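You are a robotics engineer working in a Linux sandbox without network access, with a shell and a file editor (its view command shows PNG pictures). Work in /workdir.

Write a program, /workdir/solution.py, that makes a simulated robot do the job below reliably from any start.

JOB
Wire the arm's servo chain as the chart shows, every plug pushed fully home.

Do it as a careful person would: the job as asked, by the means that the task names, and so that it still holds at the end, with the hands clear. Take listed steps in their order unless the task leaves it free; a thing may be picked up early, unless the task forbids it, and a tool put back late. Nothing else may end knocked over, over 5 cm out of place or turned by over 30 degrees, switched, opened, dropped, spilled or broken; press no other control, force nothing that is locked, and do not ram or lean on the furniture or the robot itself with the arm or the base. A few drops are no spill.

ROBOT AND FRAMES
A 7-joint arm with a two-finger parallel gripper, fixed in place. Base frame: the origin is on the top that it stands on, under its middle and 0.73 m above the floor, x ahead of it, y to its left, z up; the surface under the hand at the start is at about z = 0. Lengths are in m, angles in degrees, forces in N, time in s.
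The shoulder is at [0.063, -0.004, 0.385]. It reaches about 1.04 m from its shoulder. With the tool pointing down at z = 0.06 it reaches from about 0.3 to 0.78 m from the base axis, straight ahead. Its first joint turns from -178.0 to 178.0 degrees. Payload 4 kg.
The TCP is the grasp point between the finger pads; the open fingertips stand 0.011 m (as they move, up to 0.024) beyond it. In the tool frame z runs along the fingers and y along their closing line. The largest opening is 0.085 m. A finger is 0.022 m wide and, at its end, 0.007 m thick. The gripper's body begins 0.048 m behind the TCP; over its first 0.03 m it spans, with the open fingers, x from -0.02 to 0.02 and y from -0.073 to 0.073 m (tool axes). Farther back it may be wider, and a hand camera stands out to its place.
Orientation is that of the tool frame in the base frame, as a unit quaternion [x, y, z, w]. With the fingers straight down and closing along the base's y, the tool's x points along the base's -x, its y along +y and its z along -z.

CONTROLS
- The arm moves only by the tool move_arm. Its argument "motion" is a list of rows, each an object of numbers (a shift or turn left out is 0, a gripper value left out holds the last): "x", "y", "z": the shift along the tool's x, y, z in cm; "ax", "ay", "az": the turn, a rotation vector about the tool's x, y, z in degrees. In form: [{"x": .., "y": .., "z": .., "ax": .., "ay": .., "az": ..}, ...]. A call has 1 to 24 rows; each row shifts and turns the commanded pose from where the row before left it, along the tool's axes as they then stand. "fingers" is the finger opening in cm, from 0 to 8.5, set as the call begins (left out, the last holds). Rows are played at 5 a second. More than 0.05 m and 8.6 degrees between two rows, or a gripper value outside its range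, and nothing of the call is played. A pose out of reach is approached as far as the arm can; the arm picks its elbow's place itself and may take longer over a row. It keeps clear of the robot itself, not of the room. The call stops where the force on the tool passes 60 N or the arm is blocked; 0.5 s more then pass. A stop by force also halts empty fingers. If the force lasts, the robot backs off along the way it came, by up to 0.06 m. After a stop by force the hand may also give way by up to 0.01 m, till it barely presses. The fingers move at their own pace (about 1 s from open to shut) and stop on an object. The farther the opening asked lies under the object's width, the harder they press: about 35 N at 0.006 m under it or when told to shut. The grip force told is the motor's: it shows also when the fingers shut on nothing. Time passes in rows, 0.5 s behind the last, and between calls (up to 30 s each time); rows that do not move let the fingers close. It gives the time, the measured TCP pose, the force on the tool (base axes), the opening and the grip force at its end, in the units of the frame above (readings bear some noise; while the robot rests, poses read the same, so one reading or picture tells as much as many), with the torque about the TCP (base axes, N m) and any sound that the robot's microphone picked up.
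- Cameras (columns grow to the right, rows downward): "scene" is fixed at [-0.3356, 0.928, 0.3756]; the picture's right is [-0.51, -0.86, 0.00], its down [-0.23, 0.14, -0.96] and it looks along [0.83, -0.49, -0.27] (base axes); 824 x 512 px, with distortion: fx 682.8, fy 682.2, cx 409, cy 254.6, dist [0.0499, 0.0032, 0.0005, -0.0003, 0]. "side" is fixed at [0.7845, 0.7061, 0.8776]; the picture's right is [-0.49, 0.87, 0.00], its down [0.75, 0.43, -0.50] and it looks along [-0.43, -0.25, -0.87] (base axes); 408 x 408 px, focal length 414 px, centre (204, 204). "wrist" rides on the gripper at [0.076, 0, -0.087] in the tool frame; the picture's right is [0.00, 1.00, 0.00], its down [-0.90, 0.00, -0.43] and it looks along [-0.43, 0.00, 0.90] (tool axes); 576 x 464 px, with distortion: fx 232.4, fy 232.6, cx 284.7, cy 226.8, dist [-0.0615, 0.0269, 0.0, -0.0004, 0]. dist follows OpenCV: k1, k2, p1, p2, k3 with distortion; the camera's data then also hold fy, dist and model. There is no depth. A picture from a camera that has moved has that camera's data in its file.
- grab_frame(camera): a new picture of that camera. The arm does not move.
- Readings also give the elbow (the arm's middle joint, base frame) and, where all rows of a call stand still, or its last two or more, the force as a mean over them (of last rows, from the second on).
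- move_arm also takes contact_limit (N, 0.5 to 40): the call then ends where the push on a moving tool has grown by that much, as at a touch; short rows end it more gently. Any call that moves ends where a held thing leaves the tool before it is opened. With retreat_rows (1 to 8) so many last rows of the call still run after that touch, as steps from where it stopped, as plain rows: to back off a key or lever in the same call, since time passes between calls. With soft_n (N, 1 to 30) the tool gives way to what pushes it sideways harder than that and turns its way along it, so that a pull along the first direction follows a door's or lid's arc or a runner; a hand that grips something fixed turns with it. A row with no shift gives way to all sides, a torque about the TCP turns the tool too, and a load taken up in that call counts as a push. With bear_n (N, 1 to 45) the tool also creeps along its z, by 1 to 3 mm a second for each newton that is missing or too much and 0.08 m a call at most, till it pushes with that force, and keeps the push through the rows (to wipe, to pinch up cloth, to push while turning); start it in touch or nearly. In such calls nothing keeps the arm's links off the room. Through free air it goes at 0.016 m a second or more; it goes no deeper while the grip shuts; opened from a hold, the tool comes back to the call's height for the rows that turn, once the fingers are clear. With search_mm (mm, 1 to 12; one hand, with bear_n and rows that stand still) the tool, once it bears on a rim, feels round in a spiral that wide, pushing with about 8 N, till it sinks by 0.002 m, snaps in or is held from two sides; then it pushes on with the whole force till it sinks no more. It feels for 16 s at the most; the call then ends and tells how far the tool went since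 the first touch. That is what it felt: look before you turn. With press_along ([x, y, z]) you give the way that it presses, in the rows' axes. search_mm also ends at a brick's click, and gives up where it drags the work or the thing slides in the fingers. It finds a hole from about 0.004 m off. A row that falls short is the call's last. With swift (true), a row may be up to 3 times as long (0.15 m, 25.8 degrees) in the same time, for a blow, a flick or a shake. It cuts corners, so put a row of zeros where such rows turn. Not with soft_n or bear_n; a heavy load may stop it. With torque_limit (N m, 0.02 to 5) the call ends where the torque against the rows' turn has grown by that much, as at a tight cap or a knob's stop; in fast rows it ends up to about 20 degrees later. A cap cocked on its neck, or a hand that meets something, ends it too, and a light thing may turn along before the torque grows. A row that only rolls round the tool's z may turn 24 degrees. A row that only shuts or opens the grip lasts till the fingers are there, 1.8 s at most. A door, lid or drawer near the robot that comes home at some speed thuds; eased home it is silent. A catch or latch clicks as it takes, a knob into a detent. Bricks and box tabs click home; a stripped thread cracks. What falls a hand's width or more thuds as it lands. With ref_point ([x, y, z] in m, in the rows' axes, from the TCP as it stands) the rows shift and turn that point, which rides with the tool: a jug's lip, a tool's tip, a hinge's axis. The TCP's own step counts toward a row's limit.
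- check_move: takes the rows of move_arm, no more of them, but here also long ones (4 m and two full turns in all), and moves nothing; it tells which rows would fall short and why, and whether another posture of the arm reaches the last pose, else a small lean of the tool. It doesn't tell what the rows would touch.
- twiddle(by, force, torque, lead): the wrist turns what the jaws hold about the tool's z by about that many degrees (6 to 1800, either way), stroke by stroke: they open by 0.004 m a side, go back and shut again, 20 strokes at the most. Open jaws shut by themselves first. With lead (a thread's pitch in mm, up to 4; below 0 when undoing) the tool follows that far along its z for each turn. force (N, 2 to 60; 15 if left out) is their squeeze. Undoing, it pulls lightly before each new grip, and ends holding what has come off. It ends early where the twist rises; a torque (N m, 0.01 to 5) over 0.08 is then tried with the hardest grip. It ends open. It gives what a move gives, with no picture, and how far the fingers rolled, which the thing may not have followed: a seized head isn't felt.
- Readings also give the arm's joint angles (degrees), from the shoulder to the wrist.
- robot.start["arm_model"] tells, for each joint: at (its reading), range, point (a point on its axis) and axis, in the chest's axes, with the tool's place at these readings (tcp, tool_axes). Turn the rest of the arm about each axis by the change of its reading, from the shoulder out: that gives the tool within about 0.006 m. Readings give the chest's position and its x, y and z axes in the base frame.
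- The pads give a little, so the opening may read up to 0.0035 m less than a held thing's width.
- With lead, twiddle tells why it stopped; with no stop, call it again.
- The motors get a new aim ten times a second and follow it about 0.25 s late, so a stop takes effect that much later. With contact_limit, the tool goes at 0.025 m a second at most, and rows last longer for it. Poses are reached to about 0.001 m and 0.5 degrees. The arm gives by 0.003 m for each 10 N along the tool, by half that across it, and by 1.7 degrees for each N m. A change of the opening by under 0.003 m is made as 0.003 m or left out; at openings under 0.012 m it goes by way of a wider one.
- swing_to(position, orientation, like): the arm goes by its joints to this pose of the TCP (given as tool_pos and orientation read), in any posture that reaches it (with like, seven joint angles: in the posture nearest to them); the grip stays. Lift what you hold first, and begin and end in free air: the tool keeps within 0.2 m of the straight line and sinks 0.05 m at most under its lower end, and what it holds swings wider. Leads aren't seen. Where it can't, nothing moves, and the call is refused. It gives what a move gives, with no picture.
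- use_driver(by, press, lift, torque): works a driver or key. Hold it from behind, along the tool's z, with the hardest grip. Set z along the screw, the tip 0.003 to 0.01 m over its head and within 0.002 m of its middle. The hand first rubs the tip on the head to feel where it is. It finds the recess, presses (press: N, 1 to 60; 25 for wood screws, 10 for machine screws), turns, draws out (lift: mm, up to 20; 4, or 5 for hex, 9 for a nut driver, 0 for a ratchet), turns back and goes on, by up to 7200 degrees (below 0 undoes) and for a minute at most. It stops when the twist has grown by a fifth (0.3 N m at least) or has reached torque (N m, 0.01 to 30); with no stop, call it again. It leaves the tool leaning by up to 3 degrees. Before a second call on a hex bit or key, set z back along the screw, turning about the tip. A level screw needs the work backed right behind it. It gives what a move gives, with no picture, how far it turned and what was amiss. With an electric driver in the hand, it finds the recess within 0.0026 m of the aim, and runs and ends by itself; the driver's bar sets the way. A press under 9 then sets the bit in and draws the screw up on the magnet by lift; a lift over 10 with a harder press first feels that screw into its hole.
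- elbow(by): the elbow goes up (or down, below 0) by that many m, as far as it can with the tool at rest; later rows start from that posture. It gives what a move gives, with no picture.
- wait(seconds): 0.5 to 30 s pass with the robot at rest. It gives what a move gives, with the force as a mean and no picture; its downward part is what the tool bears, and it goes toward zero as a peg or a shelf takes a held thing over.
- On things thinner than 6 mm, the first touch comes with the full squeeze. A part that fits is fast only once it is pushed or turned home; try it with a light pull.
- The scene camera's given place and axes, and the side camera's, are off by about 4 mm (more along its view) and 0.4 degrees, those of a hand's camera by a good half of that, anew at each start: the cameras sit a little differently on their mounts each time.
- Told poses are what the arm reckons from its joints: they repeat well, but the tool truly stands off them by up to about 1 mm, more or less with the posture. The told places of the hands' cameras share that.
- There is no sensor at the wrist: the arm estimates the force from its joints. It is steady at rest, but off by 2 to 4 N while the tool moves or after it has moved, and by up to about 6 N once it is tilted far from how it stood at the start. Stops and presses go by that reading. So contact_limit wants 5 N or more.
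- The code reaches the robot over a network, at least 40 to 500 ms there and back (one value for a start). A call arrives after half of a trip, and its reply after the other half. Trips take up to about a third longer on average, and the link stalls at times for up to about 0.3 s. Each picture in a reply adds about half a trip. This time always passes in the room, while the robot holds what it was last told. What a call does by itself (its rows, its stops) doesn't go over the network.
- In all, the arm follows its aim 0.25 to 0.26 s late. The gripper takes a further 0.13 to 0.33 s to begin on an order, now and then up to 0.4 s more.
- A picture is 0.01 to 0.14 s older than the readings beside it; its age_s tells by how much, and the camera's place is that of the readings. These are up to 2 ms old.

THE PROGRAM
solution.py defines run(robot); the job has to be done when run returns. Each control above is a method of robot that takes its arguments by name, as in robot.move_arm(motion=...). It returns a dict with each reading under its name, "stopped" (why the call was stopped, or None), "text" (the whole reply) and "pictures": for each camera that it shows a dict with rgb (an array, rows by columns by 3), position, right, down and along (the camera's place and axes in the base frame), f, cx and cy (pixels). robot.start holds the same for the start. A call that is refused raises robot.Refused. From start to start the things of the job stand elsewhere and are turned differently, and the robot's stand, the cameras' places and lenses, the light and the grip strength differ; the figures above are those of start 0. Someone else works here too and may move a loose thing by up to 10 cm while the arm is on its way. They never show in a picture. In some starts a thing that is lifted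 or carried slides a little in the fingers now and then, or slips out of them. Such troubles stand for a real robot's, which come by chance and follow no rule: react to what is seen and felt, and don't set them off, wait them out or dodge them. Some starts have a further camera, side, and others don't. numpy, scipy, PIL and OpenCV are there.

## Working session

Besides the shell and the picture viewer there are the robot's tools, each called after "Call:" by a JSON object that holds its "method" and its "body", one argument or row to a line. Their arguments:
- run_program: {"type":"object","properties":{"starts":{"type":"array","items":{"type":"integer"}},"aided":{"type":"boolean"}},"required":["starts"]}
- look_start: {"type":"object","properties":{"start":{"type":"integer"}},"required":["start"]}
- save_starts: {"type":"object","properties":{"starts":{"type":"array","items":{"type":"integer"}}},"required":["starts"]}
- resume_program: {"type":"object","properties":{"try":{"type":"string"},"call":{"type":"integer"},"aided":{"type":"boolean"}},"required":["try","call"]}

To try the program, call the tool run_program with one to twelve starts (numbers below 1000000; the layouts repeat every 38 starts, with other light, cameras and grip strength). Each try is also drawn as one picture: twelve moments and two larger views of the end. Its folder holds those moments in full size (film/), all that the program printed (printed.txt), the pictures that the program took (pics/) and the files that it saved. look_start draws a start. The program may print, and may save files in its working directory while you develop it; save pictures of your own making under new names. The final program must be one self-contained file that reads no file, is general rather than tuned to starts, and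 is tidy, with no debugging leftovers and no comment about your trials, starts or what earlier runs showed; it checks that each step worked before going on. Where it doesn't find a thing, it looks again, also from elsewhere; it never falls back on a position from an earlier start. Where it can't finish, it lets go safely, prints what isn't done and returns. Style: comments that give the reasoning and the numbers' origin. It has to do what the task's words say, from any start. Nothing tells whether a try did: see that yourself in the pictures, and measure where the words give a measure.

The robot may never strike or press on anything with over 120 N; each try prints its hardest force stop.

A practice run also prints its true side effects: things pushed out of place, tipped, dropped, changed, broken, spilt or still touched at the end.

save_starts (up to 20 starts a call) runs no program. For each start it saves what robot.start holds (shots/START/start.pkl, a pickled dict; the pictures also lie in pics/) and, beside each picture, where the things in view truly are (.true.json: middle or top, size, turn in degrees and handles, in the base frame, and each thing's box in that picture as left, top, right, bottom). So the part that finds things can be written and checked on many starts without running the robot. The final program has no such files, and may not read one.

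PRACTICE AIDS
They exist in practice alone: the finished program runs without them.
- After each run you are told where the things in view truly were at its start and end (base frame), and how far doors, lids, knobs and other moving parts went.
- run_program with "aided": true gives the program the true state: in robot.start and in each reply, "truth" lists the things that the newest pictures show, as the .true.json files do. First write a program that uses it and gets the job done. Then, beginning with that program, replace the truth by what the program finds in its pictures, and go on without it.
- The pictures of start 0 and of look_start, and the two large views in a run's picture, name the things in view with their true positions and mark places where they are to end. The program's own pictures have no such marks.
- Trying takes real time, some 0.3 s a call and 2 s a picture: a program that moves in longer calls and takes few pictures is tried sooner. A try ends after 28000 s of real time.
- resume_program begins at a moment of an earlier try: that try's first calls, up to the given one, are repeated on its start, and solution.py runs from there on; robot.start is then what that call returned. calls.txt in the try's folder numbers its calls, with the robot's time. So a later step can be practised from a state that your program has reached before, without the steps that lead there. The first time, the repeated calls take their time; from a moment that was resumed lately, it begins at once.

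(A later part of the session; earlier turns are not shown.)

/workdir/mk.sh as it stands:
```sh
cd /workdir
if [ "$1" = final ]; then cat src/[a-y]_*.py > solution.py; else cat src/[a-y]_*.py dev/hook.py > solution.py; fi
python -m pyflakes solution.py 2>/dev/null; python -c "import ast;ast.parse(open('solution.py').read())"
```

```bash
cd /workdir; cat src/f_plan.py; cat dev/hook.py; cat tr.sh
```

```text
# ---------------------------------------------------------------------------- planning

FINGERTIP = 0.0235  # beyond the TCP, at the openings used here
# The hand's outline at heights above the fingertips: its half width across the closing
# line, and how far it stands out beyond a pad along that line.
HAND_HEIGHTS = np.array([0.0, 0.025, 0.037, 0.044, 0.050, 0.070, 0.087])
HAND_ACROSS = np.array([0.011, 0.011, 0.0135, 0.0135, 0.0195, 0.0195, 0.0375])
HAND_BEYOND = np.array([0.007, 0.010, 0.016, 0.025, 0.033, 0.045, 0.050])
RAIL_EDGES = np.vstack([grid([x], np.arange(-0.05, 0.58, 0.004), [z]) for x, z in
                        ((RAIL_FRONT, 0.008), (0.0, 0.03), (0.0, 0.052), (0.0, MODULE_TOP))])
PLUG_WIDTH = 2 * BODY_HALF[1]


@dataclass
class Grasp:
    pose: np.ndarray
    opening: float
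    width: float  # of what the pads close on
    cost: float
    entry: np.ndarray = None  # from the pose to where the open jaws come down

    @property
    def way_in(self):
        """Down beside the thing, level till over it, and down round it."""
        return [shifted(self.pose, self.entry), shifted(self.pose, self.entry[2] * UP), self.pose]


def hand_pose(point, yaw, pitch, roll, opening, lowest=0.002):
    """The tool pose with the fingertips round a point, and no corner of them under `lowest`."""
    pose = np.array([*point, yaw, pitch, roll])
    dip = 0.011 * abs(np.sin(pitch)) + (opening / 2 + 0.007) * abs(np.sin(roll))
    # 2.5 mm under a plug's axis the tips hold it well and still pass over cables on the bench.
    pose[2] = max(point[2] - 0.0025, dip + lowest)
    return shifted(pose, -FINGERTIP * tool_axes(pose)[:, 2])


def plug_points(plug):
    """Points on a plug's upper edges, from its nose to the stiff start of its cable."""
    local = np.vstack([grid(spread(0.013, 0.0065), spread(0.008, 0.008), [0.0075]),
                       grid([-0.025, -0.019, 0.019], spread(0.005, 0.005), [0.004]),
                       [[0.028, 0.0, 0.0]]])
    return plug.pose[:3] + local @ plug.axes.T


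def crowding(gap):
    """The cost of passing something by this gap. Places are seen to 1 or 2 mm."""
    return np.inf if gap < 0.0015 else 100 * max(0.006 - gap, 0)


class Surroundings:
    """What may be in the way of one plug: hard things, and cables that give way."""

    def __init__(self, plugs, leads, *own):
        """Without the `own` plugs and the first 0.12 m of cable behind each."""
        self.hard = np.vstack([RAIL_EDGES] + [plug_points(plug) for plug in plugs if plug not in own])
        self.cables = np.empty((0, 3))
        for lead in leads:
            first, last = (round(0.12 / TRACE_STEP) * (plug in own) for plug in lead.plugs)
            self.cables = np.vstack([self.cables, lead.cable[first:len(lead.cable) - last]])
        # Traced heights are good to about 2 mm; what is that low lies on the bench.
        self.cables[self.cables[:, 2] < 0.0055, 2] = CABLE_RADIUS

    def hard_gap(self, pose, opening):
        """How far the nearest hard thing above the fingertips is from the hand."""
        x, y, z = ((self.hard - pose[:3]) @ tool_axes(pose)).T
        height = FINGERTIP - z
        beside = np.maximum(np.abs(x) - np.interp(height, HAND_HEIGHTS, HAND_ACROSS),
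                            np.abs(y) - opening / 2 - np.interp(height, HAND_HEIGHTS, HAND_BEYOND))
        return beside[height > -0.0005].min(initial=1.0)

    def cable_gap(self, pose, opening, over=-np.inf, under=np.inf, astride=np.inf):
        """The same for the jaws and the cables that are `over` and `under` two heights.

        The flanks above the jaws only nudge a cable aside. Cables higher than `astride`
        may run between the jaws.
        """
        cables = self.cables[(over < self.cables[:, 2]) & (self.cables[:, 2] < under)]
        x, y, z = ((cables - pose[:3]) @ tool_axes(pose)).T
        across = np.abs(y) - opening / 2 - HAND_BEYOND[0]
        across = np.where(cables[:, 2] > astride, np.maximum(across, opening / 2 - np.abs(y)), across)
        beside = np.maximum(np.abs(x) - HAND_ACROSS[0], across) - CABLE_RADIUS
        return beside[z - CABLE_RADIUS < FINGERTIP + 0.0005].min(initial=1.0)

    def entered(self, arm, grasp, top, astride=False):
        """The grasp with its best entry and whole cost; `top` is the height of the thing.

        Where another cable hangs over the thing, the jaws come down beside that cable and
        push it away with their outsides. For a mere shift they may also go astride it.
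        """
        pose, opening = grasp.pose, grasp.opening
        cost = grasp.cost + crowding(self.hard_gap(pose, opening))
        if cost == np.inf or not arm.reaches(pose):
            return replace(grasp, cost=np.inf)
        ways = [(crowding(self.cable_gap(pose, opening)), np.zeros(3)),
                # A cable that is only just off the bench gives way under a fingertip.
                (0.7 + crowding(self.cable_gap(pose, opening, over=0.010)), np.zeros(3))]
        if astride:
            ways.append((0.3 + crowding(self.cable_gap(pose, opening, astride=top - 0.002)), np.zeros(3)))
        tips = pose[2] - FINGERTIP * np.cos(pose[4]) * np.cos(pose[5])
        for angle in range(0, 360, 30) if min(way[0] for way in ways) > 0.3 else ():
            # Along the thing the jaws slide low; from elsewhere they pass over it.
            lift = max(top + 0.002 - tips, 0.0) if angle % 180 else 0.0
            left_behind = crowding(self.cable_gap(pose, opening, under=tips + lift + 0.004))
            for length in np.arange(0.008, 0.045, 0.008) if left_behind < np.inf else ():
                entry = length * heading(pose[3] + np.radians(angle)) + lift * UP
                there = shifted(pose, entry)
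                if self.hard_gap(there, opening) < 0.002 or not arm.reaches(there):
                    break
                landing = crowding(self.cable_gap(there, opening) - 0.001)
                ways.append((0.15 + 12 * length + left_behind + landing, entry))
        extra, entry = min(ways, key=lambda way: way[0])
        return replace(grasp, cost=cost + extra, entry=entry)

    def over_nose(self, plug, moved):
        """How far the plug, so moved, must be drawn back to rise without hooking a cable."""
        x, y, z = ((self.cables - plug.pose[:3] - moved) @ plug.axes).T
        over = (np.abs(y) < 0.014) & (z > -0.003) & (x > -0.032) & (x < 0.0)
        return (x[over] + 0.036).max(initial=0.0)

    def carry_height(self, start, end):
        """A height for a plug's axis that takes it over all cables between two places."""
        way = np.linspace(start[:2], end[:2], 30)
        near = distance.cdist(self.cables[:, :2], way).min(axis=1) < 0.045
        return np.clip(self.cables[near, 2].max(initial=0.0) + 0.022, SOCKET_Z + 0.004, 0.085)


def seat_pose(arm, plug, hold, socket):
    """The tool pose that has the plug, taken at `hold`, home in a socket; None if there is none.

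    The pads centre a plug and square it, but its pitch stays as it was taken.
    """
    in_hand = (plug.pose[:3] - hold[:3]) @ tool_axes(hold) * (1, 0, 1)
    home = socket_point(socket) + (BODY_HALF[0], 0, 0)
    # The red plug's pin is round, so the hand may lean about it to reach farther.
    rolls = np.radians([0, -6, 6, -12, 12, -18, 18, -24, 24])
    for roll in rolls if plug.colour == "red" else [0.0]:
        pose = np.array([*home, 0.0, hold[4] - plug.pose[4], roll])
        pose = shifted(pose, -tool_axes(pose) @ in_hand)
        x, _, z = (np.array([0.0, home[1], MODULE_TOP]) - pose[:3]) @ tool_axes(pose)
        clears_module = -x - np.interp(FINGERTIP - z, HAND_HEIGHTS, HAND_ACROSS) > 0.001
        if clears_module and arm.reaches(shifted(pose, (0.04, 0, 0))):
            return pose
    return None


def plan_pick(arm, around, plug, socket):
    """The best grasp that takes the plug from where it lies into the socket, or None."""
    grasps = []
    rolls = [0, -8, 8, -15, 15] if plug.colour == "red" else [0]  # a keyed plug must lie square
    for roll, pitch, along, opening in itertools.product(
            np.radians(rolls), np.radians([0, -6, 6, -12, 12]),
            (0.004, 0.008), (0.032, 0.026, 0.022)):
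        # Square on and with the pads on most of the body, the plug stays put under the push.
        cost = 5 * abs(roll) + abs(pitch) + 200 * (along - 0.004) + 20 * (0.032 - opening)
        pose = hand_pose(plug.point(along), *(plug.pose[3:] + (0, pitch, roll)), opening)
        grasps.append(Grasp(pose, opening, PLUG_WIDTH, cost))
    best = Grasp(None, 0.0, 0.0, np.inf)
    for grasp in sorted(grasps, key=lambda grasp: grasp.cost):
        if grasp.cost < best.cost and seat_pose(arm, plug, grasp.pose, socket) is not None:
            grasp = around.entered(arm, grasp, plug_points(plug)[:, 2].max())
            best = min(best, grasp, key=lambda grasp: grasp.cost)
    return best if best.cost < np.inf else None


def holds_for_shift(arm, around, lead, plug):
    """The best hold at each of some places on a plug and on the cable behind it."""
    cable = lead.cable_from(plug)
    places = [(plug.point(along), plug.pose[3], PLUG_WIDTH, 5 * abs(along))
              for along in (0.003, -0.008, 0.013)]
    for step in range(3, 21, 2):
        tangent = cable[step + 2] - cable[step - 2]
        yaw = np.arctan2(tangent[1], tangent[0])
        places.append((cable[step], yaw, 2 * CABLE_RADIUS, 0.3 + 0.05 * step))
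    # Skew, pitch, roll, and the room between the jaws beside the thing.
    styles = grid(np.radians([0, -25, 25]), np.radians([0, -15, 15, -30, 30]),
                  np.radians([0, -8, 8, -15, 15]), [0.009, 0.016, 0.028])
    costs = np.abs(styles - (0, 0, 0, 0.016)) @ (1, 1, 2, 10)
    holds = []
    for point, yaw, width, cost in places:
        best = Grasp(None, 0.0, 0.0, np.inf)
        for (skew, pitch, roll, room), extra in zip(styles[np.argsort(costs)], np.sort(costs)):
            if cost + extra < best.cost:
                opening = width + room + 0.026 * abs(skew)
                facing = wrap(2 * (yaw + skew)) / 2  # either way round will do
                pose = hand_pose(point, facing, pitch, roll, opening, lowest=0.0003)
                grasp = around.entered(arm, Grasp(pose, opening, width, cost + extra),
                                       point[2] + max(width / 2, 0.005), astride=True)
                best = min(best, grasp, key=lambda grasp: grasp.cost)
        if best.cost < np.inf:
            holds.append(best)
    return holds


def free_places(arm, around, lead, plug):
    """Ways to lay a plug nearby so that it can be picked, with their costs, the best first."""
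    places = []
    cable = lead.cable_from(plug)
    obstacles = np.vstack([around.hard, around.cables])[:, :2]
    for dx, dy, turn in grid(spread(0.09, 0.015), spread(0.09, 0.015), [0.0, 0.5, 1.0]):
        yaw = plug.pose[3] - turn * np.clip(plug.pose[3], -np.pi / 2, np.pi / 2)
        x, y = plug.pose[:2] + (dx, dy)
        moved = Plug(plug.colour, np.array([x, y, BODY_HALF[2], yaw, 0, 0]))
        slack = CABLE_LENGTH - np.linalg.norm(moved.point(SLEEVE_END) - cable[-1])
        if not (0.055 < x < 0.21 and -0.03 < y < 0.59) or np.hypot(dx, dy) < 0.02 or slack < 0.08:
            continue
        pose = hand_pose(moved.point(0.004), yaw, 0, 0, 0.032)
        gap = min(around.hard_gap(pose, 0.032), around.cable_gap(pose, 0.032),
                  distance.cdist(plug_points(moved)[:, :2], obstacles).min())
        # Dragged through under a cable and carried back over it, the lead would be wound round it.
        behind = np.linspace(cable[round(0.08 / TRACE_STEP), :2], (x, y), 30)
        wound = distance.cdist(behind, around.cables[:, :2]).min(initial=1.0) < TRACE_STEP
        cost = (6 * np.hypot(dx, dy) + 0.4 * abs(yaw - plug.pose[3]) + 0.8 * max(abs(yaw) - 1.4, 0)
                + 60 * max(0.015 - gap, 0) + 20 * max(arm.overreach(pose) + 0.015, 0) + 0.8 * wound)
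        places.append((cost, moved))
    return sorted(places, key=lambda place: place[0])


def carried_to(hold, plug, moved):
    """Where the tool goes from its hold on a lead to take the plug, level, to another place."""
    held = seen_from(plug.pose[[0, 1, 3]], hold[None, :3])
    return np.array([*placed(moved.pose[[0, 1, 3]], held)[0], hold[3] + moved.pose[3] - plug.pose[3], *hold[4:]])


def plan_shift(arm, around, lead, plug):
    """A hold, and a pose to drag it to, that leave the plug free to be picked; or None."""
    places = free_places(arm, around, lead, plug)
    plans = []
    for grasp in sorted(holds_for_shift(arm, around, lead, plug), key=lambda grasp: grasp.cost)[:6]:
        for cost, moved in places[:40]:
            end = carried_to(grasp.pose, plug, moved)
            way = np.linspace(grasp.pose, end, 8)
            if (arm.reaches(end) and np.linalg.norm((end - grasp.pose)[:2]) > 0.02
                    and min(around.hard_gap(pose, grasp.width) for pose in way) > 0):
                # A high cable that the hand pushes along springs back over the plug; a low one cannot.
                touches = [around.cable_gap(pose, grasp.width, under=0.018) < 0 for pose in way[2:]]
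                pushed = np.linalg.norm((way[-1] - way[np.argmax(touches + [True]) + 1])[:2])
                plans.append((grasp.cost + cost + 20 * pushed, grasp, end))
    return min(plans, key=lambda plan: plan[0])[1:] if plans else None


def plan_squaring(arm, around, seat):
    """A free place before a socket to press the held plug on the bench: the tool's pose, or None."""
    lying = BODY_HALF[2] * np.cos(seat[5]) + BODY_HALF[1] * abs(np.sin(seat[5]))
    for dx, dy in sorted(grid(np.arange(0.04, 0.13, 0.01), spread(0.03, 0.01)), key=np.linalg.norm):
        plug = Plug("white", np.array([BODY_HALF[0] + dx, seat[1] + dy, lying, 0, 0, 0]))
        pose = shifted(seat, (dx, dy, lying - SOCKET_Z))
        room = distance.cdist(plug_points(plug)[:, :2], np.vstack([around.hard, around.cables])[:, :2]).min()
        if (min(room - 0.002, around.hard_gap(pose, PLUG_WIDTH), around.cable_gap(pose, PLUG_WIDTH)) > 0.003
                and arm.reaches(pose)):
            return pose
    return None


# ---- development hooks
import pickle as _pk, time as _tm, traceback as _tb
_run=run
def run(robot):
    L=dict(pics=[],ev=[]); F=open('trace.txt','w'); st={'truth':None,'clock':0}
    def say(*a):
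        F.write('%6.1f '%st['clock']+' '.join(str(x) for x in a)+'\n'); F.flush()
    def f6(p): return '(%.1f %.1f %.1f|%.0f %.0f %.0f)'%(*(np.array(p[:3])*1e3),*np.degrees(p[3:6]))
    def picture(self):
        o=self.robot.grab_frame(camera='wrist'); p=o['pictures']['wrist']
        st['truth']=o.get('truth')
        if 'heard' in o['text']: say(' !pic',[l for l in o['text'].splitlines() if 'heard' in l])
        L['pics'].append(dict({k:v for k,v in p.items() if k!='rgb'},truth=o.get('truth'),frame=self.frame.copy(),mount=self.mount.copy(),tool=self.pose,opening=self.opening,clock=st['clock']))
        return p
    Arm.picture=picture
    om=Arm.move
    def move(self,*poses,**k):
        r=om(self,*poses,**k); st['clock']=self.reply['clock']
        if k.get('pressing') or not r or self.heard or np.linalg.norm(self.pose[:3]-self.goal[:3])>0.005:
            if not r or any('snap' not in h for h in self.heard): say(' !'+('stop%.0f'%np.linalg.norm(self.force) if not r else '')+','.join(h[7:] for h in self.heard))
            say('   mv',f6(self.goal),'at',f6(self.pose),'F',np.round(self.force,1),'w %.1f'%(self.opening*1e3),self.reply['stopped'] or '',self.heard or '')
        return r
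    Arm.move=move
    def wrapm(cls,name,fn):
        o=getattr(cls,name)
        def w(self,*a,**k):
            n0=len(L['pics']); t=_tm.process_time()
            if name=='push_home': st['verbose']=True
            try: r=o(self,*a,**k)
            except Retry as e:
                say(name,'RETRY',e,'pics',n0,len(L['pics'])); raise
            finally: st['verbose']=False
            fn(self,a,r,n0,_tm.process_time()-t); return r
        setattr(cls,name,w)
    def sv(self,a,r,n0,t):
        L['ev'].append(dict(kind='survey',pics=(n0,len(L['pics'])),seated={k:(p.plug.colour,p.plug.pose) for k,p in self.seats.items()},holds={k:p.hold for k,p in self.seats.items()},chart=self.chart,leads=[([(p.colour,p.pose,p.socket,p.fit) for p in l.plugs],l.cable,l.cost) for l in self.leads]))
        say('survey',len([e for e in L['ev'] if e['kind']=='survey'])-1,'pics',n0,len(L['pics']),'cpu %.0f'%t,'costs',[round(l.cost) for l in self.leads],[sorted(l.sockets) for l in self.leads if l.sockets],'gaps',' '.join('%d:%.1f/%.2f'%(k,p.gap*1e3,p.fit) for k,p in self.seats.items()))
        if len(L['pics'])-n0>5: say(' re%d'%((len(L['pics'])-n0)//5-1)+('' if len(self.leads)==5 else 'L%d'%len(self.leads)))
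    wrapm(Job,'survey',sv)
    def lc(self,a,r,n0,t):
        L['ev'].append(dict(kind='close',pics=(n0,len(L['pics'])),colour=r.colour,guess=a[0].pose,pose=r.pose)); say(' close',f6(r.pose),'pics',n0)
    wrapm(Job,'look_closely',lc)
    wrapm(Job,'next_move',lambda self,a,r,n0,t: say('next','%d<-(%.0f %.0f %.0f|%.0f)'%(r[2],*(r[1].pose[:3]*1e3),np.degrees(r[1].pose[3]))))
    wrapm(Job,'take',lambda self,a,r,n0,t: say(' take p%.0f r%.0f o%.0f c%.1f w%.1f'%(*np.degrees(a[0].pose[4:]),a[0].opening*1e3,a[0].cost,self.arm.opening*1e3)+(' e%.0f,%.0f,%.0f'%tuple(turn_z(-a[0].pose[3])@a[0].entry*1e3) if a[0].entry.any() else '')))
    wrapm(Job,'plug_in',lambda *a: None)
    wrapm(Job,'push_again',lambda self,a,*r: say(' AGAIN%d g%.1f'%(a[0].plug.socket,a[0].gap*1e3)))
    wrapm(Job,'pull_out',lambda self,a,*r: say(' PULLED%d'%a[0].plug.socket))
    wrapm(Job,'shift',lambda self,a,r,n0,t: say(' shifted to',f6(self.arm.goal)))
    def inhand(arm,tag):
        arm.picture(); t=st['truth']
        if not t: return
        best=None
        for th in (t if isinstance(t,list) else t['things']):
            if th['name'] in('bus plug','power plug'):
                c=seen_from(arm.frame,np.array([th['centre']]))[0]
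                d=(c-arm.pose[:3])@tool_axes(arm.pose)
                if best is None or np.linalg.norm(d-(0,0,.02))<np.linalg.norm(best[0]-(0,0,.02)): best=d,np.degrees(wrap(np.radians(th['yaw']-90)-arm.frame[2]-arm.pose[3])),th['tilt']
        if best: say(' %s#%d'%(tag,len(L['pics'])-1),'[%.0f %.0f %.0f y%.0f t%.0f]'%(*(best[0]*1e3),best[1],best[2]))
    ot=Job.take
    def tk(self,*a,**k):
        return ot(self,*a,**k)
    Job.take=tk
    op=Job.push_home
    def ph(self,*a,**k):
        inhand(self.arm,'pre'); return op(self,*a,**k)
    Job.push_home=ph
    wrapm(Job,'press',lambda self,a,r,n0,t: say(' '+r))
    wrapm(Job,'press_afresh',lambda self,a,r,n0,t: say(' afreshed'))
    def sq(self,a,r,n0,t):
        say(' SQ%.1f'%((r[2]-a[0][2])*1e3) if r is not a[0] else ' noSQ'); inhand(self.arm,'sq')
    wrapm(Job,'square_up',sq)
    wrapm(Job,'turn_over',lambda self,a,r,n0,t: say(' TURNED',f6(self.arm.goal)))
    if globals().get('EXPERIMENT'): EXPERIMENT(locals())
    try: _run(robot)
    except Exception:
        say(_tb.format_exc()); print('CRASH')
    finally: _pk.dump(L,open('log.pkl','wb'))
# only the steps that were not plain
for r in "$@"; do echo "== $r"; grep -v -e survey -e '   mv' -e ' close' /workdir/runs/$r/trace.txt | cut -c8-100 | sed 's/take p-\?0 r-\?0 o32 c0.0/take/; s/plug_in RETRY.*//; s/ pics.*//' | tr '\n' ';' | sed 's/next /\n/g' | sed 's/ y-\?[012] t\(89\|9[01]\)\]/]/g' | grep -v -E '^[0-9]+<-[^;]*; take( p-?[0-9]+ r-?0 o[0-9]+ c0.[0-4])? w1[56].[0-9]; pre#[0-9]+ \[-?[0-9]+ -?[01] (19|2[012])\]; home;$' | cut -c1-300; done
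```

```bash
cd /workdir; cat src/g_job.py
```

```text
# ---------------------------------------------------------------------------- the job

PATIENCE = 8  # steps in a row that bring no further plug home


class Retry(Exception):
    """A step did not work out; the hand is empty, and a new look will tell how to go on."""


def locate_rail(arm):
    """Find the rail, work in its frame from then on, and return the servos' numbers."""
    views = [View(picture, on_hand=name == "wrist") for name, picture in arm.robot.start["pictures"].items()]
    rough = find_rail(views)
    high = arm.goal.copy()
    high[2] = max(high[2], 0.33)  # the fingers pass over the chart, which is 0.265 m high
    arm.move(arm.drawn_in(high), fingers=WIDE_OPEN)
    bearing = np.arctan2(high[1], high[0])
    for swing in np.radians([0, 45, -45, -90, 90]):
        if rough is not None:
            break
        arm.move(np.array([*(0.5 * heading(bearing + swing) + 0.4 * UP), high[3] + swing, 0, 0]))
        views.append(View(arm.picture()))
        rough = find_rail(views)
    if rough is None:
        raise Trouble("the rail of modules is not to be seen")
    arm.use_frame(rough)
    for x, y in ((0.09, 0.25), (0.09, 0.10), (0.17, 0.20), (0.03, 0.35)):
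        arm.move(arm.drawn_in(camera_pose((x, y, 0.41))))
        arm.reply = arm.robot.elbow(by=0.3)
        rough = find_rail([View(arm.picture())])
        if rough is None:
            continue
        arm.use_frame(rough)
        pictures = []
        for y, yaw in zip(np.linspace(0.06, 0.46, 5), np.radians([30, -30, 0, 30, -30])):
            # From 0.21 m, half way between above and in front.
            eye = (0, y, SOCKET_Z) + 0.21 * np.sqrt(0.5) * (heading(yaw) + UP)
            arm.move(arm.drawn_in(camera_pose(eye, yaw, np.radians(25))))
            pictures.append(arm.picture())
        measured = measure_rail(pictures, rough)
        if measured is None:
            continue
        arm.use_frame(measured[0])
        arm.mount = measured[1]
        numbers = read_servo_numbers([View(picture, *measured) for picture in pictures])
        if numbers is not None:
            return numbers
    raise Trouble("the sockets or the servos' numbers could not be made out")


def connections(numbers):
    """The chart's leads in its order: a name, the colour and the two sockets."""
    servo_in = {number: BUS_SOCKET + 1 + 2 * place for place, number in enumerate(numbers)}
    chart = [("battery DC to controller DC", "red", DC_SOCKETS),
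             ("BUS to 1 IN", "white", (BUS_SOCKET, servo_in[1]))]
    return chart + [(f"{n} OUT to {n + 1} IN", "white", (servo_in[n] + 1, servo_in[n + 1])) for n in (1, 2, 3)]


def socket_ends(lead, sockets):
    """Which plug goes to which socket, so that the loop between them is not twisted."""
    steps = np.diff(lead.cable, axis=0)
    angles = np.unwrap(np.arctan2(steps[:, 1], steps[:, 0]))
    # From the first socket along the rail, a loop turns left by half a turn.
    leftwards = angles[-1] - angles[0] + 3 * (lead.plugs[1].pose[1] - lead.plugs[0].pose[1])
    return list(zip(lead.plugs, sorted(sockets, reverse=bool(leftwards < 0))))


def left_behind(mate, socket):
    """How a plug will lie once the other end of its lead is in this socket.

    It slides a little towards the rail and turns its tail to the top of the loop.
    """
    x, y = 0.85 * mate.pose[0], mate.pose[1]
    yaw = np.arctan2(0.6 * (SOCKET_Y[socket] - y), max(0.17 - x, 0.01))
    return Plug(mate.colour, np.array([x, y, BODY_HALF[2], yaw, 0, 0]))


@dataclass
class Seat:
    """A plug that has snapped into its socket."""
    plug: Plug
    hold: np.ndarray  # the tool's pose that pushed it home
    gap: float = 0.0  # by how much it seems to stand out
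    fit: float = 1.0  # how well it matches a plug that is square in the socket
    # An unlatched plug stands out by 3 mm and often askew; gaps are seen to 1.5 mm.
    most_gap: float = 0.002
    least_fit: float = 0.72

    @property
    def looks_home(self):
        return self.gap <= self.most_gap and self.fit >= self.least_fit


class Job:
    # The hand camera's place and the hand's pitch in degrees: a row straight over the
    # sockets and a row over the bench's edge, so that most places are seen from three sides.
    SURVEY = [(0.05, 0.04, 0.30, -10), (0.24, 0.13, 0.32, -3), (0.05, 0.26, 0.30, -10),
              (0.24, 0.39, 0.32, -3), (0.05, 0.48, 0.30, -10)]
    GUARD = 8  # N: above the force reading's drift, and about what pulls a plug out
    ON_SIDE = 0.01545  # the fingers read 15.9 mm across an upright plug and 15.0 across one on its side
    NARROW = 0.026  # an opening that fits between the plugs of neighbouring sockets

    def __init__(self, arm, chart):
        self.arm, self.chart = arm, chart
        self.partner = {a: b for _, _, pair in chart for a, b in (pair, pair[::-1])}
        self.seats = {}  # by socket, in the order that they were filled
        self.joined = set()  # sockets that were seen to have one cable with their partner
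        self.plugs, self.leads, self.views = [], [], []  # as of the last survey
        self.tries = collections.Counter()  # by socket

    # -- looking

    def survey(self):
        """Find all five leads anew; if one is missing, look again from between the places."""
        arm, findings = self.arm, []
        for offset in ((0, 0, 0), (0.05, 0.07, -0.03), (0.02, -0.08, -0.02)):
            views = []
            for *eye, pitch in self.SURVEY if arm.goal[1] < 0.26 else self.SURVEY[::-1]:
                pose = arm.drawn_in(camera_pose(np.add(eye, offset), 0.0, np.radians(pitch)))
                arm.move(pose, fingers=WIDE_OPEN)
                views.append(arm.look())
            plugs, leads = [], []
            for colour in NOSE:
                evidence = Evidence(views, colour)
                if not findings:
                    self.check_seats(evidence)
                found = [seat.plug for seat in self.seats.values() if seat.plug.colour == colour]
                found += [plug for plug in find_plugs(evidence)
                          if all(np.linalg.norm(plug.pose[:3] - other.pose[:3]) > 0.02 for other in found)]
                plugs += found
                paired = sorted(pair_up(evidence, found, self.leads), key=lambda lead: (not lead.sockets, lead.cost))
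                leads += paired[:sum(kind == colour for _, kind, _ in self.chart)]
            doubt = len(self.chart) - len(leads) + (self.mismatched(leads) is not None)
            findings.append((2 * UNPAIRED * doubt + sum(lead.cost for lead in leads), plugs, leads, views))
            if not doubt:
                break
        _, self.plugs, self.leads, self.views = min(findings, key=lambda finding: finding[0])
        self.joined &= set(self.seats)
        self.joined.update(*(pair for _, _, pair in self.chart
                             if any(lead.sockets == set(pair) for lead in self.leads)))

    def check_seats(self, evidence):
        """Note how far each seated plug stands out, and forget those that have come out."""
        for socket, seat in list(self.seats.items()):
            plug = seat.plug
            if plug.colour == evidence.colour:
                outline = Outline(evidence, plug.pose[:3], 0.0007)
                gaps = np.arange(0.0, NOSE[plug.colour], 0.0005)
                fits = [outline.contrast(shifted(plug.pose, (gap, 0, 0))) for gap in gaps]
                seat.gap, seat.fit = gaps[np.argmax(fits)], max(fits)
                if seat.fit < 0.3:  # 0.6 to 0.9 with a plug, about 0 without
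                    print(f"The plug has come out of socket {socket}.")
                    del self.seats[socket]

    def mismatched(self, leads):
        """The later of two sockets that should be joined but hold two different leads, or None."""
        halves = [lead.sockets for lead in leads]
        for socket in reversed(self.seats):
            if {socket} in halves and {self.partner[socket]} in halves:
                return self.seats[socket]
        return None

    def around(self, *own):
        return Surroundings(self.plugs, self.leads, *own)

    def look_closely(self, plug, pose):
        """The plug as two near views show it; the second is from over the grasp's pose."""
        arm, axes = self.arm, tool_axes(pose)
        over = shifted(pose, -0.085 * axes[:, 2])  # the open fingers stay above the modules
        aside = min((shifted(over, 0.06 * side * axes[:, 1] + 0.015 * UP) for side in (-1, 1)), key=arm.overreach)
        views = []
        for place in (aside, over):
            arm.move(arm.drawn_in(place))
            views.append(arm.look())
        near, both = (Outline(Evidence(some, plug.colour), plug.pose[:3], 0.001)
                      for some in (views, views + self.views))
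        found = both.plug_near(plug.pose)
        if near.contrast(found.pose) < 0.5 or np.linalg.norm((found.pose - plug.pose)[:2]) > 0.006:
            raise Retry("the plug is no longer where it was seen")
        return found

    # -- handling

    def take(self, grasp):
        arm, way = self.arm, grasp.way_in
        back = -tool_axes(grasp.pose)[:, 2]
        arm.move(shifted(way[0], 0.075 * back), fingers=grasp.opening, rest=2)
        landed = arm.move(*way, contact_limit=10)
        if landed:
            arm.grip(0.0)
        if not landed or not grasp.width - 0.0035 < arm.opening < grasp.width + 0.003:
            self.let_go(grasp.opening, shifted(arm.goal, 0.017 * UP), shifted(way[0], 0.017 * UP))
            raise Retry("the fingers did not close on the lead alone")

    def let_go(self, opening, *way_out):
        """Open no wider than needed, go this way, and then leave along the fingers.

        A cable that is bent round a finger clings to it and would tear its plugs out.
        If the hand feels one, it gives way to its pull till the cable falls off.
        """
        arm = self.arm
        arm.grip(opening)
        arm.move(*way_out, contact_limit=self.GUARD)
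        low = arm.goal
        for _ in range(4):
            idle = arm.force
            if arm.move(shifted(low, (low[2] - 0.19) * tool_axes(low)[:, 2]), contact_limit=self.GUARD):
                return
            pull = (arm.force - idle) * (1, 1, 0)
            low = shifted(low, 0.03 * pull / max(np.linalg.norm(pull), 1.0))
            low[[0, 2]] = np.maximum(low[[0, 2]], (0.05, 0.05))
            arm.move(low, contact_limit=self.GUARD)
        raise Trouble("the hand is caught in a cable")

    def shift(self, lead, plug):
        """Drag a plug along the bench to where it can be picked."""
        around = self.around(plug)
        plan = plan_shift(self.arm, around, lead, plug)
        if plan is None:
            raise Retry("no way to get at the plug")
        grasp, end = plan
        self.look_closely(plug, grasp.pose)
        self.take(grasp)
        self.arm.move(shifted(grasp.pose, 0.002 * UP), shifted(end, 0.002 * UP), contact_limit=self.GUARD)
        # A plug that its cable turns back may jam between jaws that open only a little.
        roomy = [opening for opening in (0.038, 0.048) if around.hard_gap(end, opening) > 0]
        # Back the same way, just over the plug, so that any cable pushed along lies slack again.
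        way_back = [self.arm.goal, grasp.pose, grasp.way_in[0]]
        self.let_go(max([grasp.opening] + roomy), *(shifted(pose, 0.017 * UP) for pose in way_back))

    def plug_in(self, lead, seen, socket):
        """Take a loose plug to a socket and push it home; if it is hemmed in, only shift it."""
        arm, around = self.arm, self.around(seen)
        grasp = plan_pick(arm, around, seen, socket)
        if grasp is not None:
            plug = self.look_closely(seen, grasp.pose)
            grasp = plan_pick(arm, around, plug, socket)
        if grasp is None:
            self.shift(lead, seen)
            return
        seat = seat_pose(arm, plug, grasp.pose, socket)
        self.take(grasp)
        # The plug lies in the hand as the hand really stood, but centred between the pads.
        missed = (arm.pose - grasp.pose)[:3] @ tool_axes(grasp.pose) * (1, 0, 1)
        seat = shifted(seat, tool_axes(seat) @ missed)
        # Out as the jaws came in, but never nose first, and back from under any cable.
        tail = heading(plug.pose[3])
        out = grasp.entry - min(grasp.entry @ tail, 0.0) * tail
        free = arm.drawn_in(shifted(grasp.pose, out + around.over_nose(plug, out) * tail + 0.001 * UP))
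        front = shifted(seat, (NOSE[plug.colour] + 0.012, 0, 0))
        rise = around.carry_height(free, front)
        way_out = [grasp.way_in[1], shifted(grasp.pose, out), free,
                   shifted(free, max(rise - plug.pose[2] - out[2], 0) * UP)]
        if plug.colour == "white" and arm.opening < self.ON_SIDE:
            self.turn_over(lead, plug, grasp.pose, way_out, np.radians(30) * (-1) ** self.tries.total())
            raise Retry("the plug lay on its side")
        carried = arm.move(*way_out, shifted(front, (rise - SOCKET_Z) * UP), front, contact_limit=self.GUARD)
        if arm.opening < 0.01:
            self.let_go(self.NARROW)
            raise Retry("the plug slipped out of the fingers")
        seat = self.push_home(seat, plug.colour, around) if carried else None
        if seat is not None:
            pose = np.array([BODY_HALF[0], SOCKET_Y[socket], SOCKET_Z, 0, 0, seat[5]])
            self.seats[socket] = Seat(Plug(plug.colour, pose, socket=socket), seat)
            self.let_go(self.NARROW)
            return
        # Lay it back where it was, to take it afresh.
        above = arm.goal.copy()
        above[2] = max(above[2], way_out[-1][2])
        arm.move(above, way_out[-1], shifted(free, -out[2] * UP), contact_limit=self.GUARD)
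        self.let_go(grasp.opening)
        raise Retry("the plug did not sit right in the fingers" if carried else "the cable was caught")

    def turn_over(self, lead, plug, hold, way_out, roll):
        """Right a held plug that lay on its side, as it does where its loop stands on edge.

        Drawn away from its mate the loop lies flat, and let go just over the bench the plug follows it.
        """
        arm, around, mate = self.arm, self.around(plug), lead.mate(plug)
        ends = [(cost - 15 * min(np.linalg.norm(moved.pose[:2] - mate.pose[:2]), 0.12), carried_to(hold, plug, moved))
                for cost, moved in free_places(arm, around, lead, plug)]
        end = min(ends, key=lambda end: end[0], default=(0.0, hold))[1]
        tips = end[:3] + FINGERTIP * tool_axes(end)[:, 2] + 0.014 * UP
        drop = arm.drawn_in(hand_pose(tips, end[3], end[4], roll, self.NARROW))
        over = np.array([*drop[:2], way_out[-1][2], *drop[3:]])
        arm.move(*way_out, over, drop, contact_limit=self.GUARD)
        self.let_go(0.04)

    def push_home(self, seat, colour, around):
        """Push the held plug in till it snaps; the pose that did it, or None with the plug drawn back."""
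        arm, nose = self.arm, NOSE[colour]
        # The socket takes a nose that is up to 2 mm off and 5 degrees askew.
        for attempt, (dy, dz) in enumerate(((0, 0), (0, 0), (0, 0.003), (0, -0.003), (0.002, 0), (-0.002, 0))):
            if attempt == 1:
                seat = self.square_up(seat, around)
            aim = shifted(seat, (0, dy, dz))
            before = shifted(aim, (nose + 0.005, 0, 0))
            arm.move(before, step=0.01)
            aim[1:3] += (arm.goal - arm.pose)[1:3]
            outcome = self.press(aim, nose)
            for _ in range(2 if attempt else 0):
                if outcome == "stuck" and arm.pose[0] - seat[0] < nose - 0.007:
                    outcome = self.press_afresh(seat)
            if outcome == "home":
                return seat
            arm.move(before, step=0.008)
            if outcome == "stuck" and attempt:
                break
        return None

    def square_up(self, seat, around):
        """Press the plug flat on the bench, as it may have tilted or slid in the fingers.

        Returns the pose that seats it as it then lies in the hand.
        """
        arm, low = self.arm, plan_squaring(self.arm, around, seat)
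        if low is None:
            return seat
        high = np.array([*low[:2], *seat[2:]])
        arm.move(high, contact_limit=self.GUARD)
        arm.move(low, step=0.01, contact_limit=15)
        arm.grip(arm.opening - 0.0022)  # a seventh of the full squeeze lets it turn between the pads
        arm.move(shifted(low, -0.0035 * UP), step=0.004, pressing=True)
        arm.grip(0.0)
        seat = shifted(seat, (arm.pose[2] - low[2]) * UP)
        arm.move(high, shifted(seat, (0.03, 0, 0)), step=0.02)
        if abs(arm.opening - PLUG_WIDTH) > 0.002:
            self.let_go(self.NARROW)
            raise Retry("the plug slipped out of the fingers")
        return seat

    def press(self, seat, gap):
        """Push ever harder over this gap to the seat, and ease off again.

        The plug ends "home", "blocked" at the socket's rim, or "stuck" inside it.
        """
        arm, outcome = self.arm, "stuck"
        idle = arm.force[0]
        goal = shifted(seat, (gap, 0, 0))
        # Plugs snap at 17 to 30 N; from about 33 N on they slide back between the pads.
        for wanted in (13, 18, 23, 27, 30, 33):
            # The arm gives 0.7 mm and tips by 0.09 degrees for each N.
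            goal[0] -= 0.0007 * max(wanted - (arm.force[0] - idle), 2)
            goal[4] = seat[4] + np.radians(0.09) * wanted * (wanted > 13)
            arm.move(goal.copy(), step=0.004, pressing=True)
            to_go = arm.pose[0] - seat[0]
            if arm.hears("snap"):
                outcome = "home"
            elif arm.force[0] - idle > 13 and to_go > max(gap, 0.01) - 0.0022:
                outcome = "blocked"
            if outcome != "stuck" or to_go < -0.003:
                break
        arm.move(shifted(seat, (to_go, 0, 0)), step=0.005, pressing=True)
        return outcome

    def press_afresh(self, seat):
        """Let go of a plug that is in deep enough to stay, hold it anew and press again."""
        arm = self.arm
        gap = max(arm.pose[0] - seat[0], 0.003)
        arm.grip(PLUG_WIDTH + 0.004)
        arm.move(shifted(seat, (gap, 0, 0)), step=0.005)
        arm.grip(0.0)
        if abs(arm.opening - PLUG_WIDTH) > 0.002:
            self.let_go(self.NARROW)
            raise Retry("the plug fell out of the socket")
        return self.press(seat, gap)

    def take_seated(self, seat):
        """Hold a plug that is in its socket."""
        hold = Grasp(shifted(seat.hold, (seat.gap, 0, 0)), self.NARROW, PLUG_WIDTH, 0.0)
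        grasp = self.around(seat.plug).entered(self.arm, hold, SOCKET_Z + BODY_HALF[2])
        if grasp.cost == np.inf:
            grasp = replace(hold, entry=np.zeros(3))  # the touch stops the hand if there is no room
        self.arm.move(shifted(grasp.pose, 0.12 * UP))
        self.take(grasp)

    def push_again(self, seat):
        """Push a plug that seems to stand out."""
        self.take_seated(seat)
        if self.press(seat.hold, seat.gap) != "home":
            # No snap under the full force: if it stays as it is, it was home already.
            seat.most_gap = np.clip(seat.gap + 0.001, 0.002, 0.0035)
            seat.least_fit = min(seat.fit - 0.1, seat.least_fit)
        self.let_go(self.NARROW)

    def pull_out(self, seat):
        """Draw a plug out of its socket and lay it down in front."""
        self.take_seated(seat)
        out = shifted(self.arm.goal, (0.04, 0, 0))
        self.arm.move(out, step=0.008)
        del self.seats[seat.plug.socket]
        self.arm.move(shifted(out, (0.02, 0, BODY_HALF[2] + 0.003 - SOCKET_Z)), contact_limit=self.GUARD)
        self.let_go(self.NARROW)

    # -- deciding

    def open_ends(self):
        """For each lead that is not wired yet: it, and its loose plugs with their sockets."""
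        for lead in self.leads:
            if len(lead.sockets) == 1:
                seated, loose = sorted(lead.plugs, key=lambda plug: plug.socket is None)
                if self.partner[seated.socket] not in self.seats:
                    yield lead, [(loose, self.partner[seated.socket])]
        for colour in NOSE:
            leads = [lead for lead in self.leads if lead.plugs[0].colour == colour and not lead.sockets]
            pairs = [pair for _, kind, pair in self.chart if kind == colour and self.seats.keys().isdisjoint(pair)]
            # The white leads are all alike, so each goes to the sockets that it lies nearest to.
            ways = np.subtract.outer([sum(plug.pose[1] for plug in lead.plugs) for lead in leads],
                                     [SOCKET_Y[list(pair)].sum() for pair in pairs])
            for i, j in zip(*optimize.linear_sum_assignment(ways ** 2)):
                yield leads[i], socket_ends(leads[i], pairs[j])

    def next_move(self):
        """The lead, plug and socket to go on with.

        The chart says what is joined to what, not when. So a begun lead is finished, and
        of the others one comes first whose loop will not lie over loose plugs.
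        """
        def effort(plug, socket, *own):
            grasp = plan_pick(self.arm, self.around(*own), plug, socket)
            return 2.0 if grasp is None else min(grasp.cost, 2.0)

        choices = []
        for lead, ends in self.open_ends():
            others = np.array([plug.pose[1] for other in self.leads for plug in other.plugs
                               if other is not lead and plug.socket is None])
            for (plug, socket), (mate, last) in zip(ends, ends[::-1]):
                low, high = sorted(SOCKET_Y[[socket, self.partner[socket]]])
                # The jaws need 30 mm beside a plug.
                cost = ramp(np.minimum(others - low, high - others), -0.03, 0.01).sum()
                cost += 0.3 * effort(plug, socket, plug) + 0.4 * self.tries[socket]
                if mate is plug:
                    cost -= 2.0
                else:
                    # The mate stays where it is, and must not end under the first plug.
                    apart = abs(mate.pose[1] - SOCKET_Y[socket])
                    cost += 0.3 * effort(left_behind(mate, socket), last, plug, mate)
                    cost += ramp(apart, 0.055, 0.025) - apart
                choices.append((cost, lead, plug, socket))
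        if not choices:
            raise Retry("a lead was not found")
        return min(choices, key=lambda choice: choice[0])[1:]

    def faults(self):
        """What is not as the chart shows, in words."""
        faults = []
        for name, _, pair in self.chart:
            if not self.seats.keys() >= set(pair):
                faults.append(f"{name} is not plugged in")
            elif not all(self.seats[socket].looks_home for socket in pair):
                faults.append(f"a plug of {name} is not fully home")
            elif not self.joined >= set(pair):
                faults.append(f"the cable of {name} could not be followed from end to end")
        return faults

    def step(self):
        """Mend what has come loose or is wrong, or else see to the next plug."""
        proud = [seat for seat in self.seats.values() if not seat.looks_home]
        wrong = self.mismatched(self.leads)
        if proud:
            self.push_again(proud[0])
        elif wrong is not None:
            self.pull_out(wrong)
        else:
            lead, plug, socket = self.next_move()
            self.tries[socket] += 1
            # After two failures the same grasp is unlikely to do better: change how it lies.
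            if self.tries[socket] % 3 == 0:
                self.shift(lead, plug)
            else:
                self.plug_in(lead, plug, socket)

    def work(self):
        most, setbacks = 0, 0
        self.survey()
        while self.faults() and setbacks < PATIENCE:
            try:
                self.step()
            except Retry as reason:
                print(f"Looking again: {reason}.")
            self.survey()
            setbacks = 0 if len(self.seats) > most else setbacks + 1
            most = max(most, len(self.seats))


def run(robot):
    arm, job = Arm(robot), None
    try:
        job = Job(arm, connections(locate_rail(arm)))
        job.work()
    except (Trouble, robot.Refused) as reason:
        print(f"Stopped: {reason}.")
        arm.withdraw()
    faults = job.faults() if job else ["nothing is wired"]
    print("Not done: " + "; ".join(faults) + "." if faults else "The chain is wired, all plugs home.")
```

```bash
cd /workdir; sh mk.sh; grep -c EXPERIMENT solution.py; cat dev/ev.py; cat dev/sv.py; df -h /workdir | tail -1; du -sh runs
```

```text
1
# end state of aided runs from the truth in the last survey
from lib import *
for n in sys.argv[1:]:
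    r=Run(n); e=r.surveys[-1]; T=r.truth(*e['pics']); o=[]
    for s in range(10):
        t=[p for p in T if p[1][0]<0.03 and abs(p[1][1]-SOCKET_Y[s])<0.012 and p[1][2]>0.03]
        o.append('%.0f'%(t[0][1][0]*1e3-13)+('' if abs(t[0][2])<0.05 and abs(t[0][3]-90)<3 else '(y%.0f t%.0f)'%(np.degrees(t[0][2]),t[0][3])) if t else '--')
    print(n,'%ds'%r.L['pics'][-1]['clock'],len(r.surveys),'surveys |',' '.join(o),'|',open(r.d+'/printed.txt').read().strip().splitlines()[-1][:100])
from lib import *
r=Run(sys.argv[1]); ims=[];lab=[]
for a in sys.argv[2:]:
    if a[0]=='s':
        k=int(a[1:]); vs=r.views(k)[-5:]
        # top-down mosaic on the plane z=0.012 from the inner views
        P=plane((0,0,0.012),(0,-1,0),(-1,0,0),np.arange(-0.56,-0.06,0.0009),np.arange(-0.26,0.01,0.0009))
        v=min(vs,key=lambda v:np.linalg.norm(v.position[:2]-(0.05,0.3)))
        im=v.sample(v.rgb,P)[...,::-1]; im=(255*(np.clip(im/np.percentile(im,99),0,1))**0.8).astype(np.uint8).copy()
        cols=[(0,255,255),(255,0,0),(255,0,255),(0,140,255),(255,255,0),(0,255,0)]
        for (pl,cab,c),col in zip(r.surveys[k]['leads'],cols):
            q=v.position+(cab-v.position)*((v.position[2]-0.012)/(v.position[2]-cab[:,2:]))
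            for x,y,_ in q[::3]: cv2.circle(im,(int((0.56-y)/0.0009),int((0.26-x)/0.0009)),1,col,-1)
        ims.append(im)
    else: ims.append(cv2.resize(r.pic(int(a))['rgb'][90:330,64:508,::-1],(556,300),interpolation=cv2.INTER_CUBIC))
    lab.append(a)
mont(ims,'/workdir/m.png',3 if len(ims)>4 or len(ims)==3 else 2,1.0,lab)
/dev/vda        252G  3.3G   78G   5% /
1.7G	runs
```

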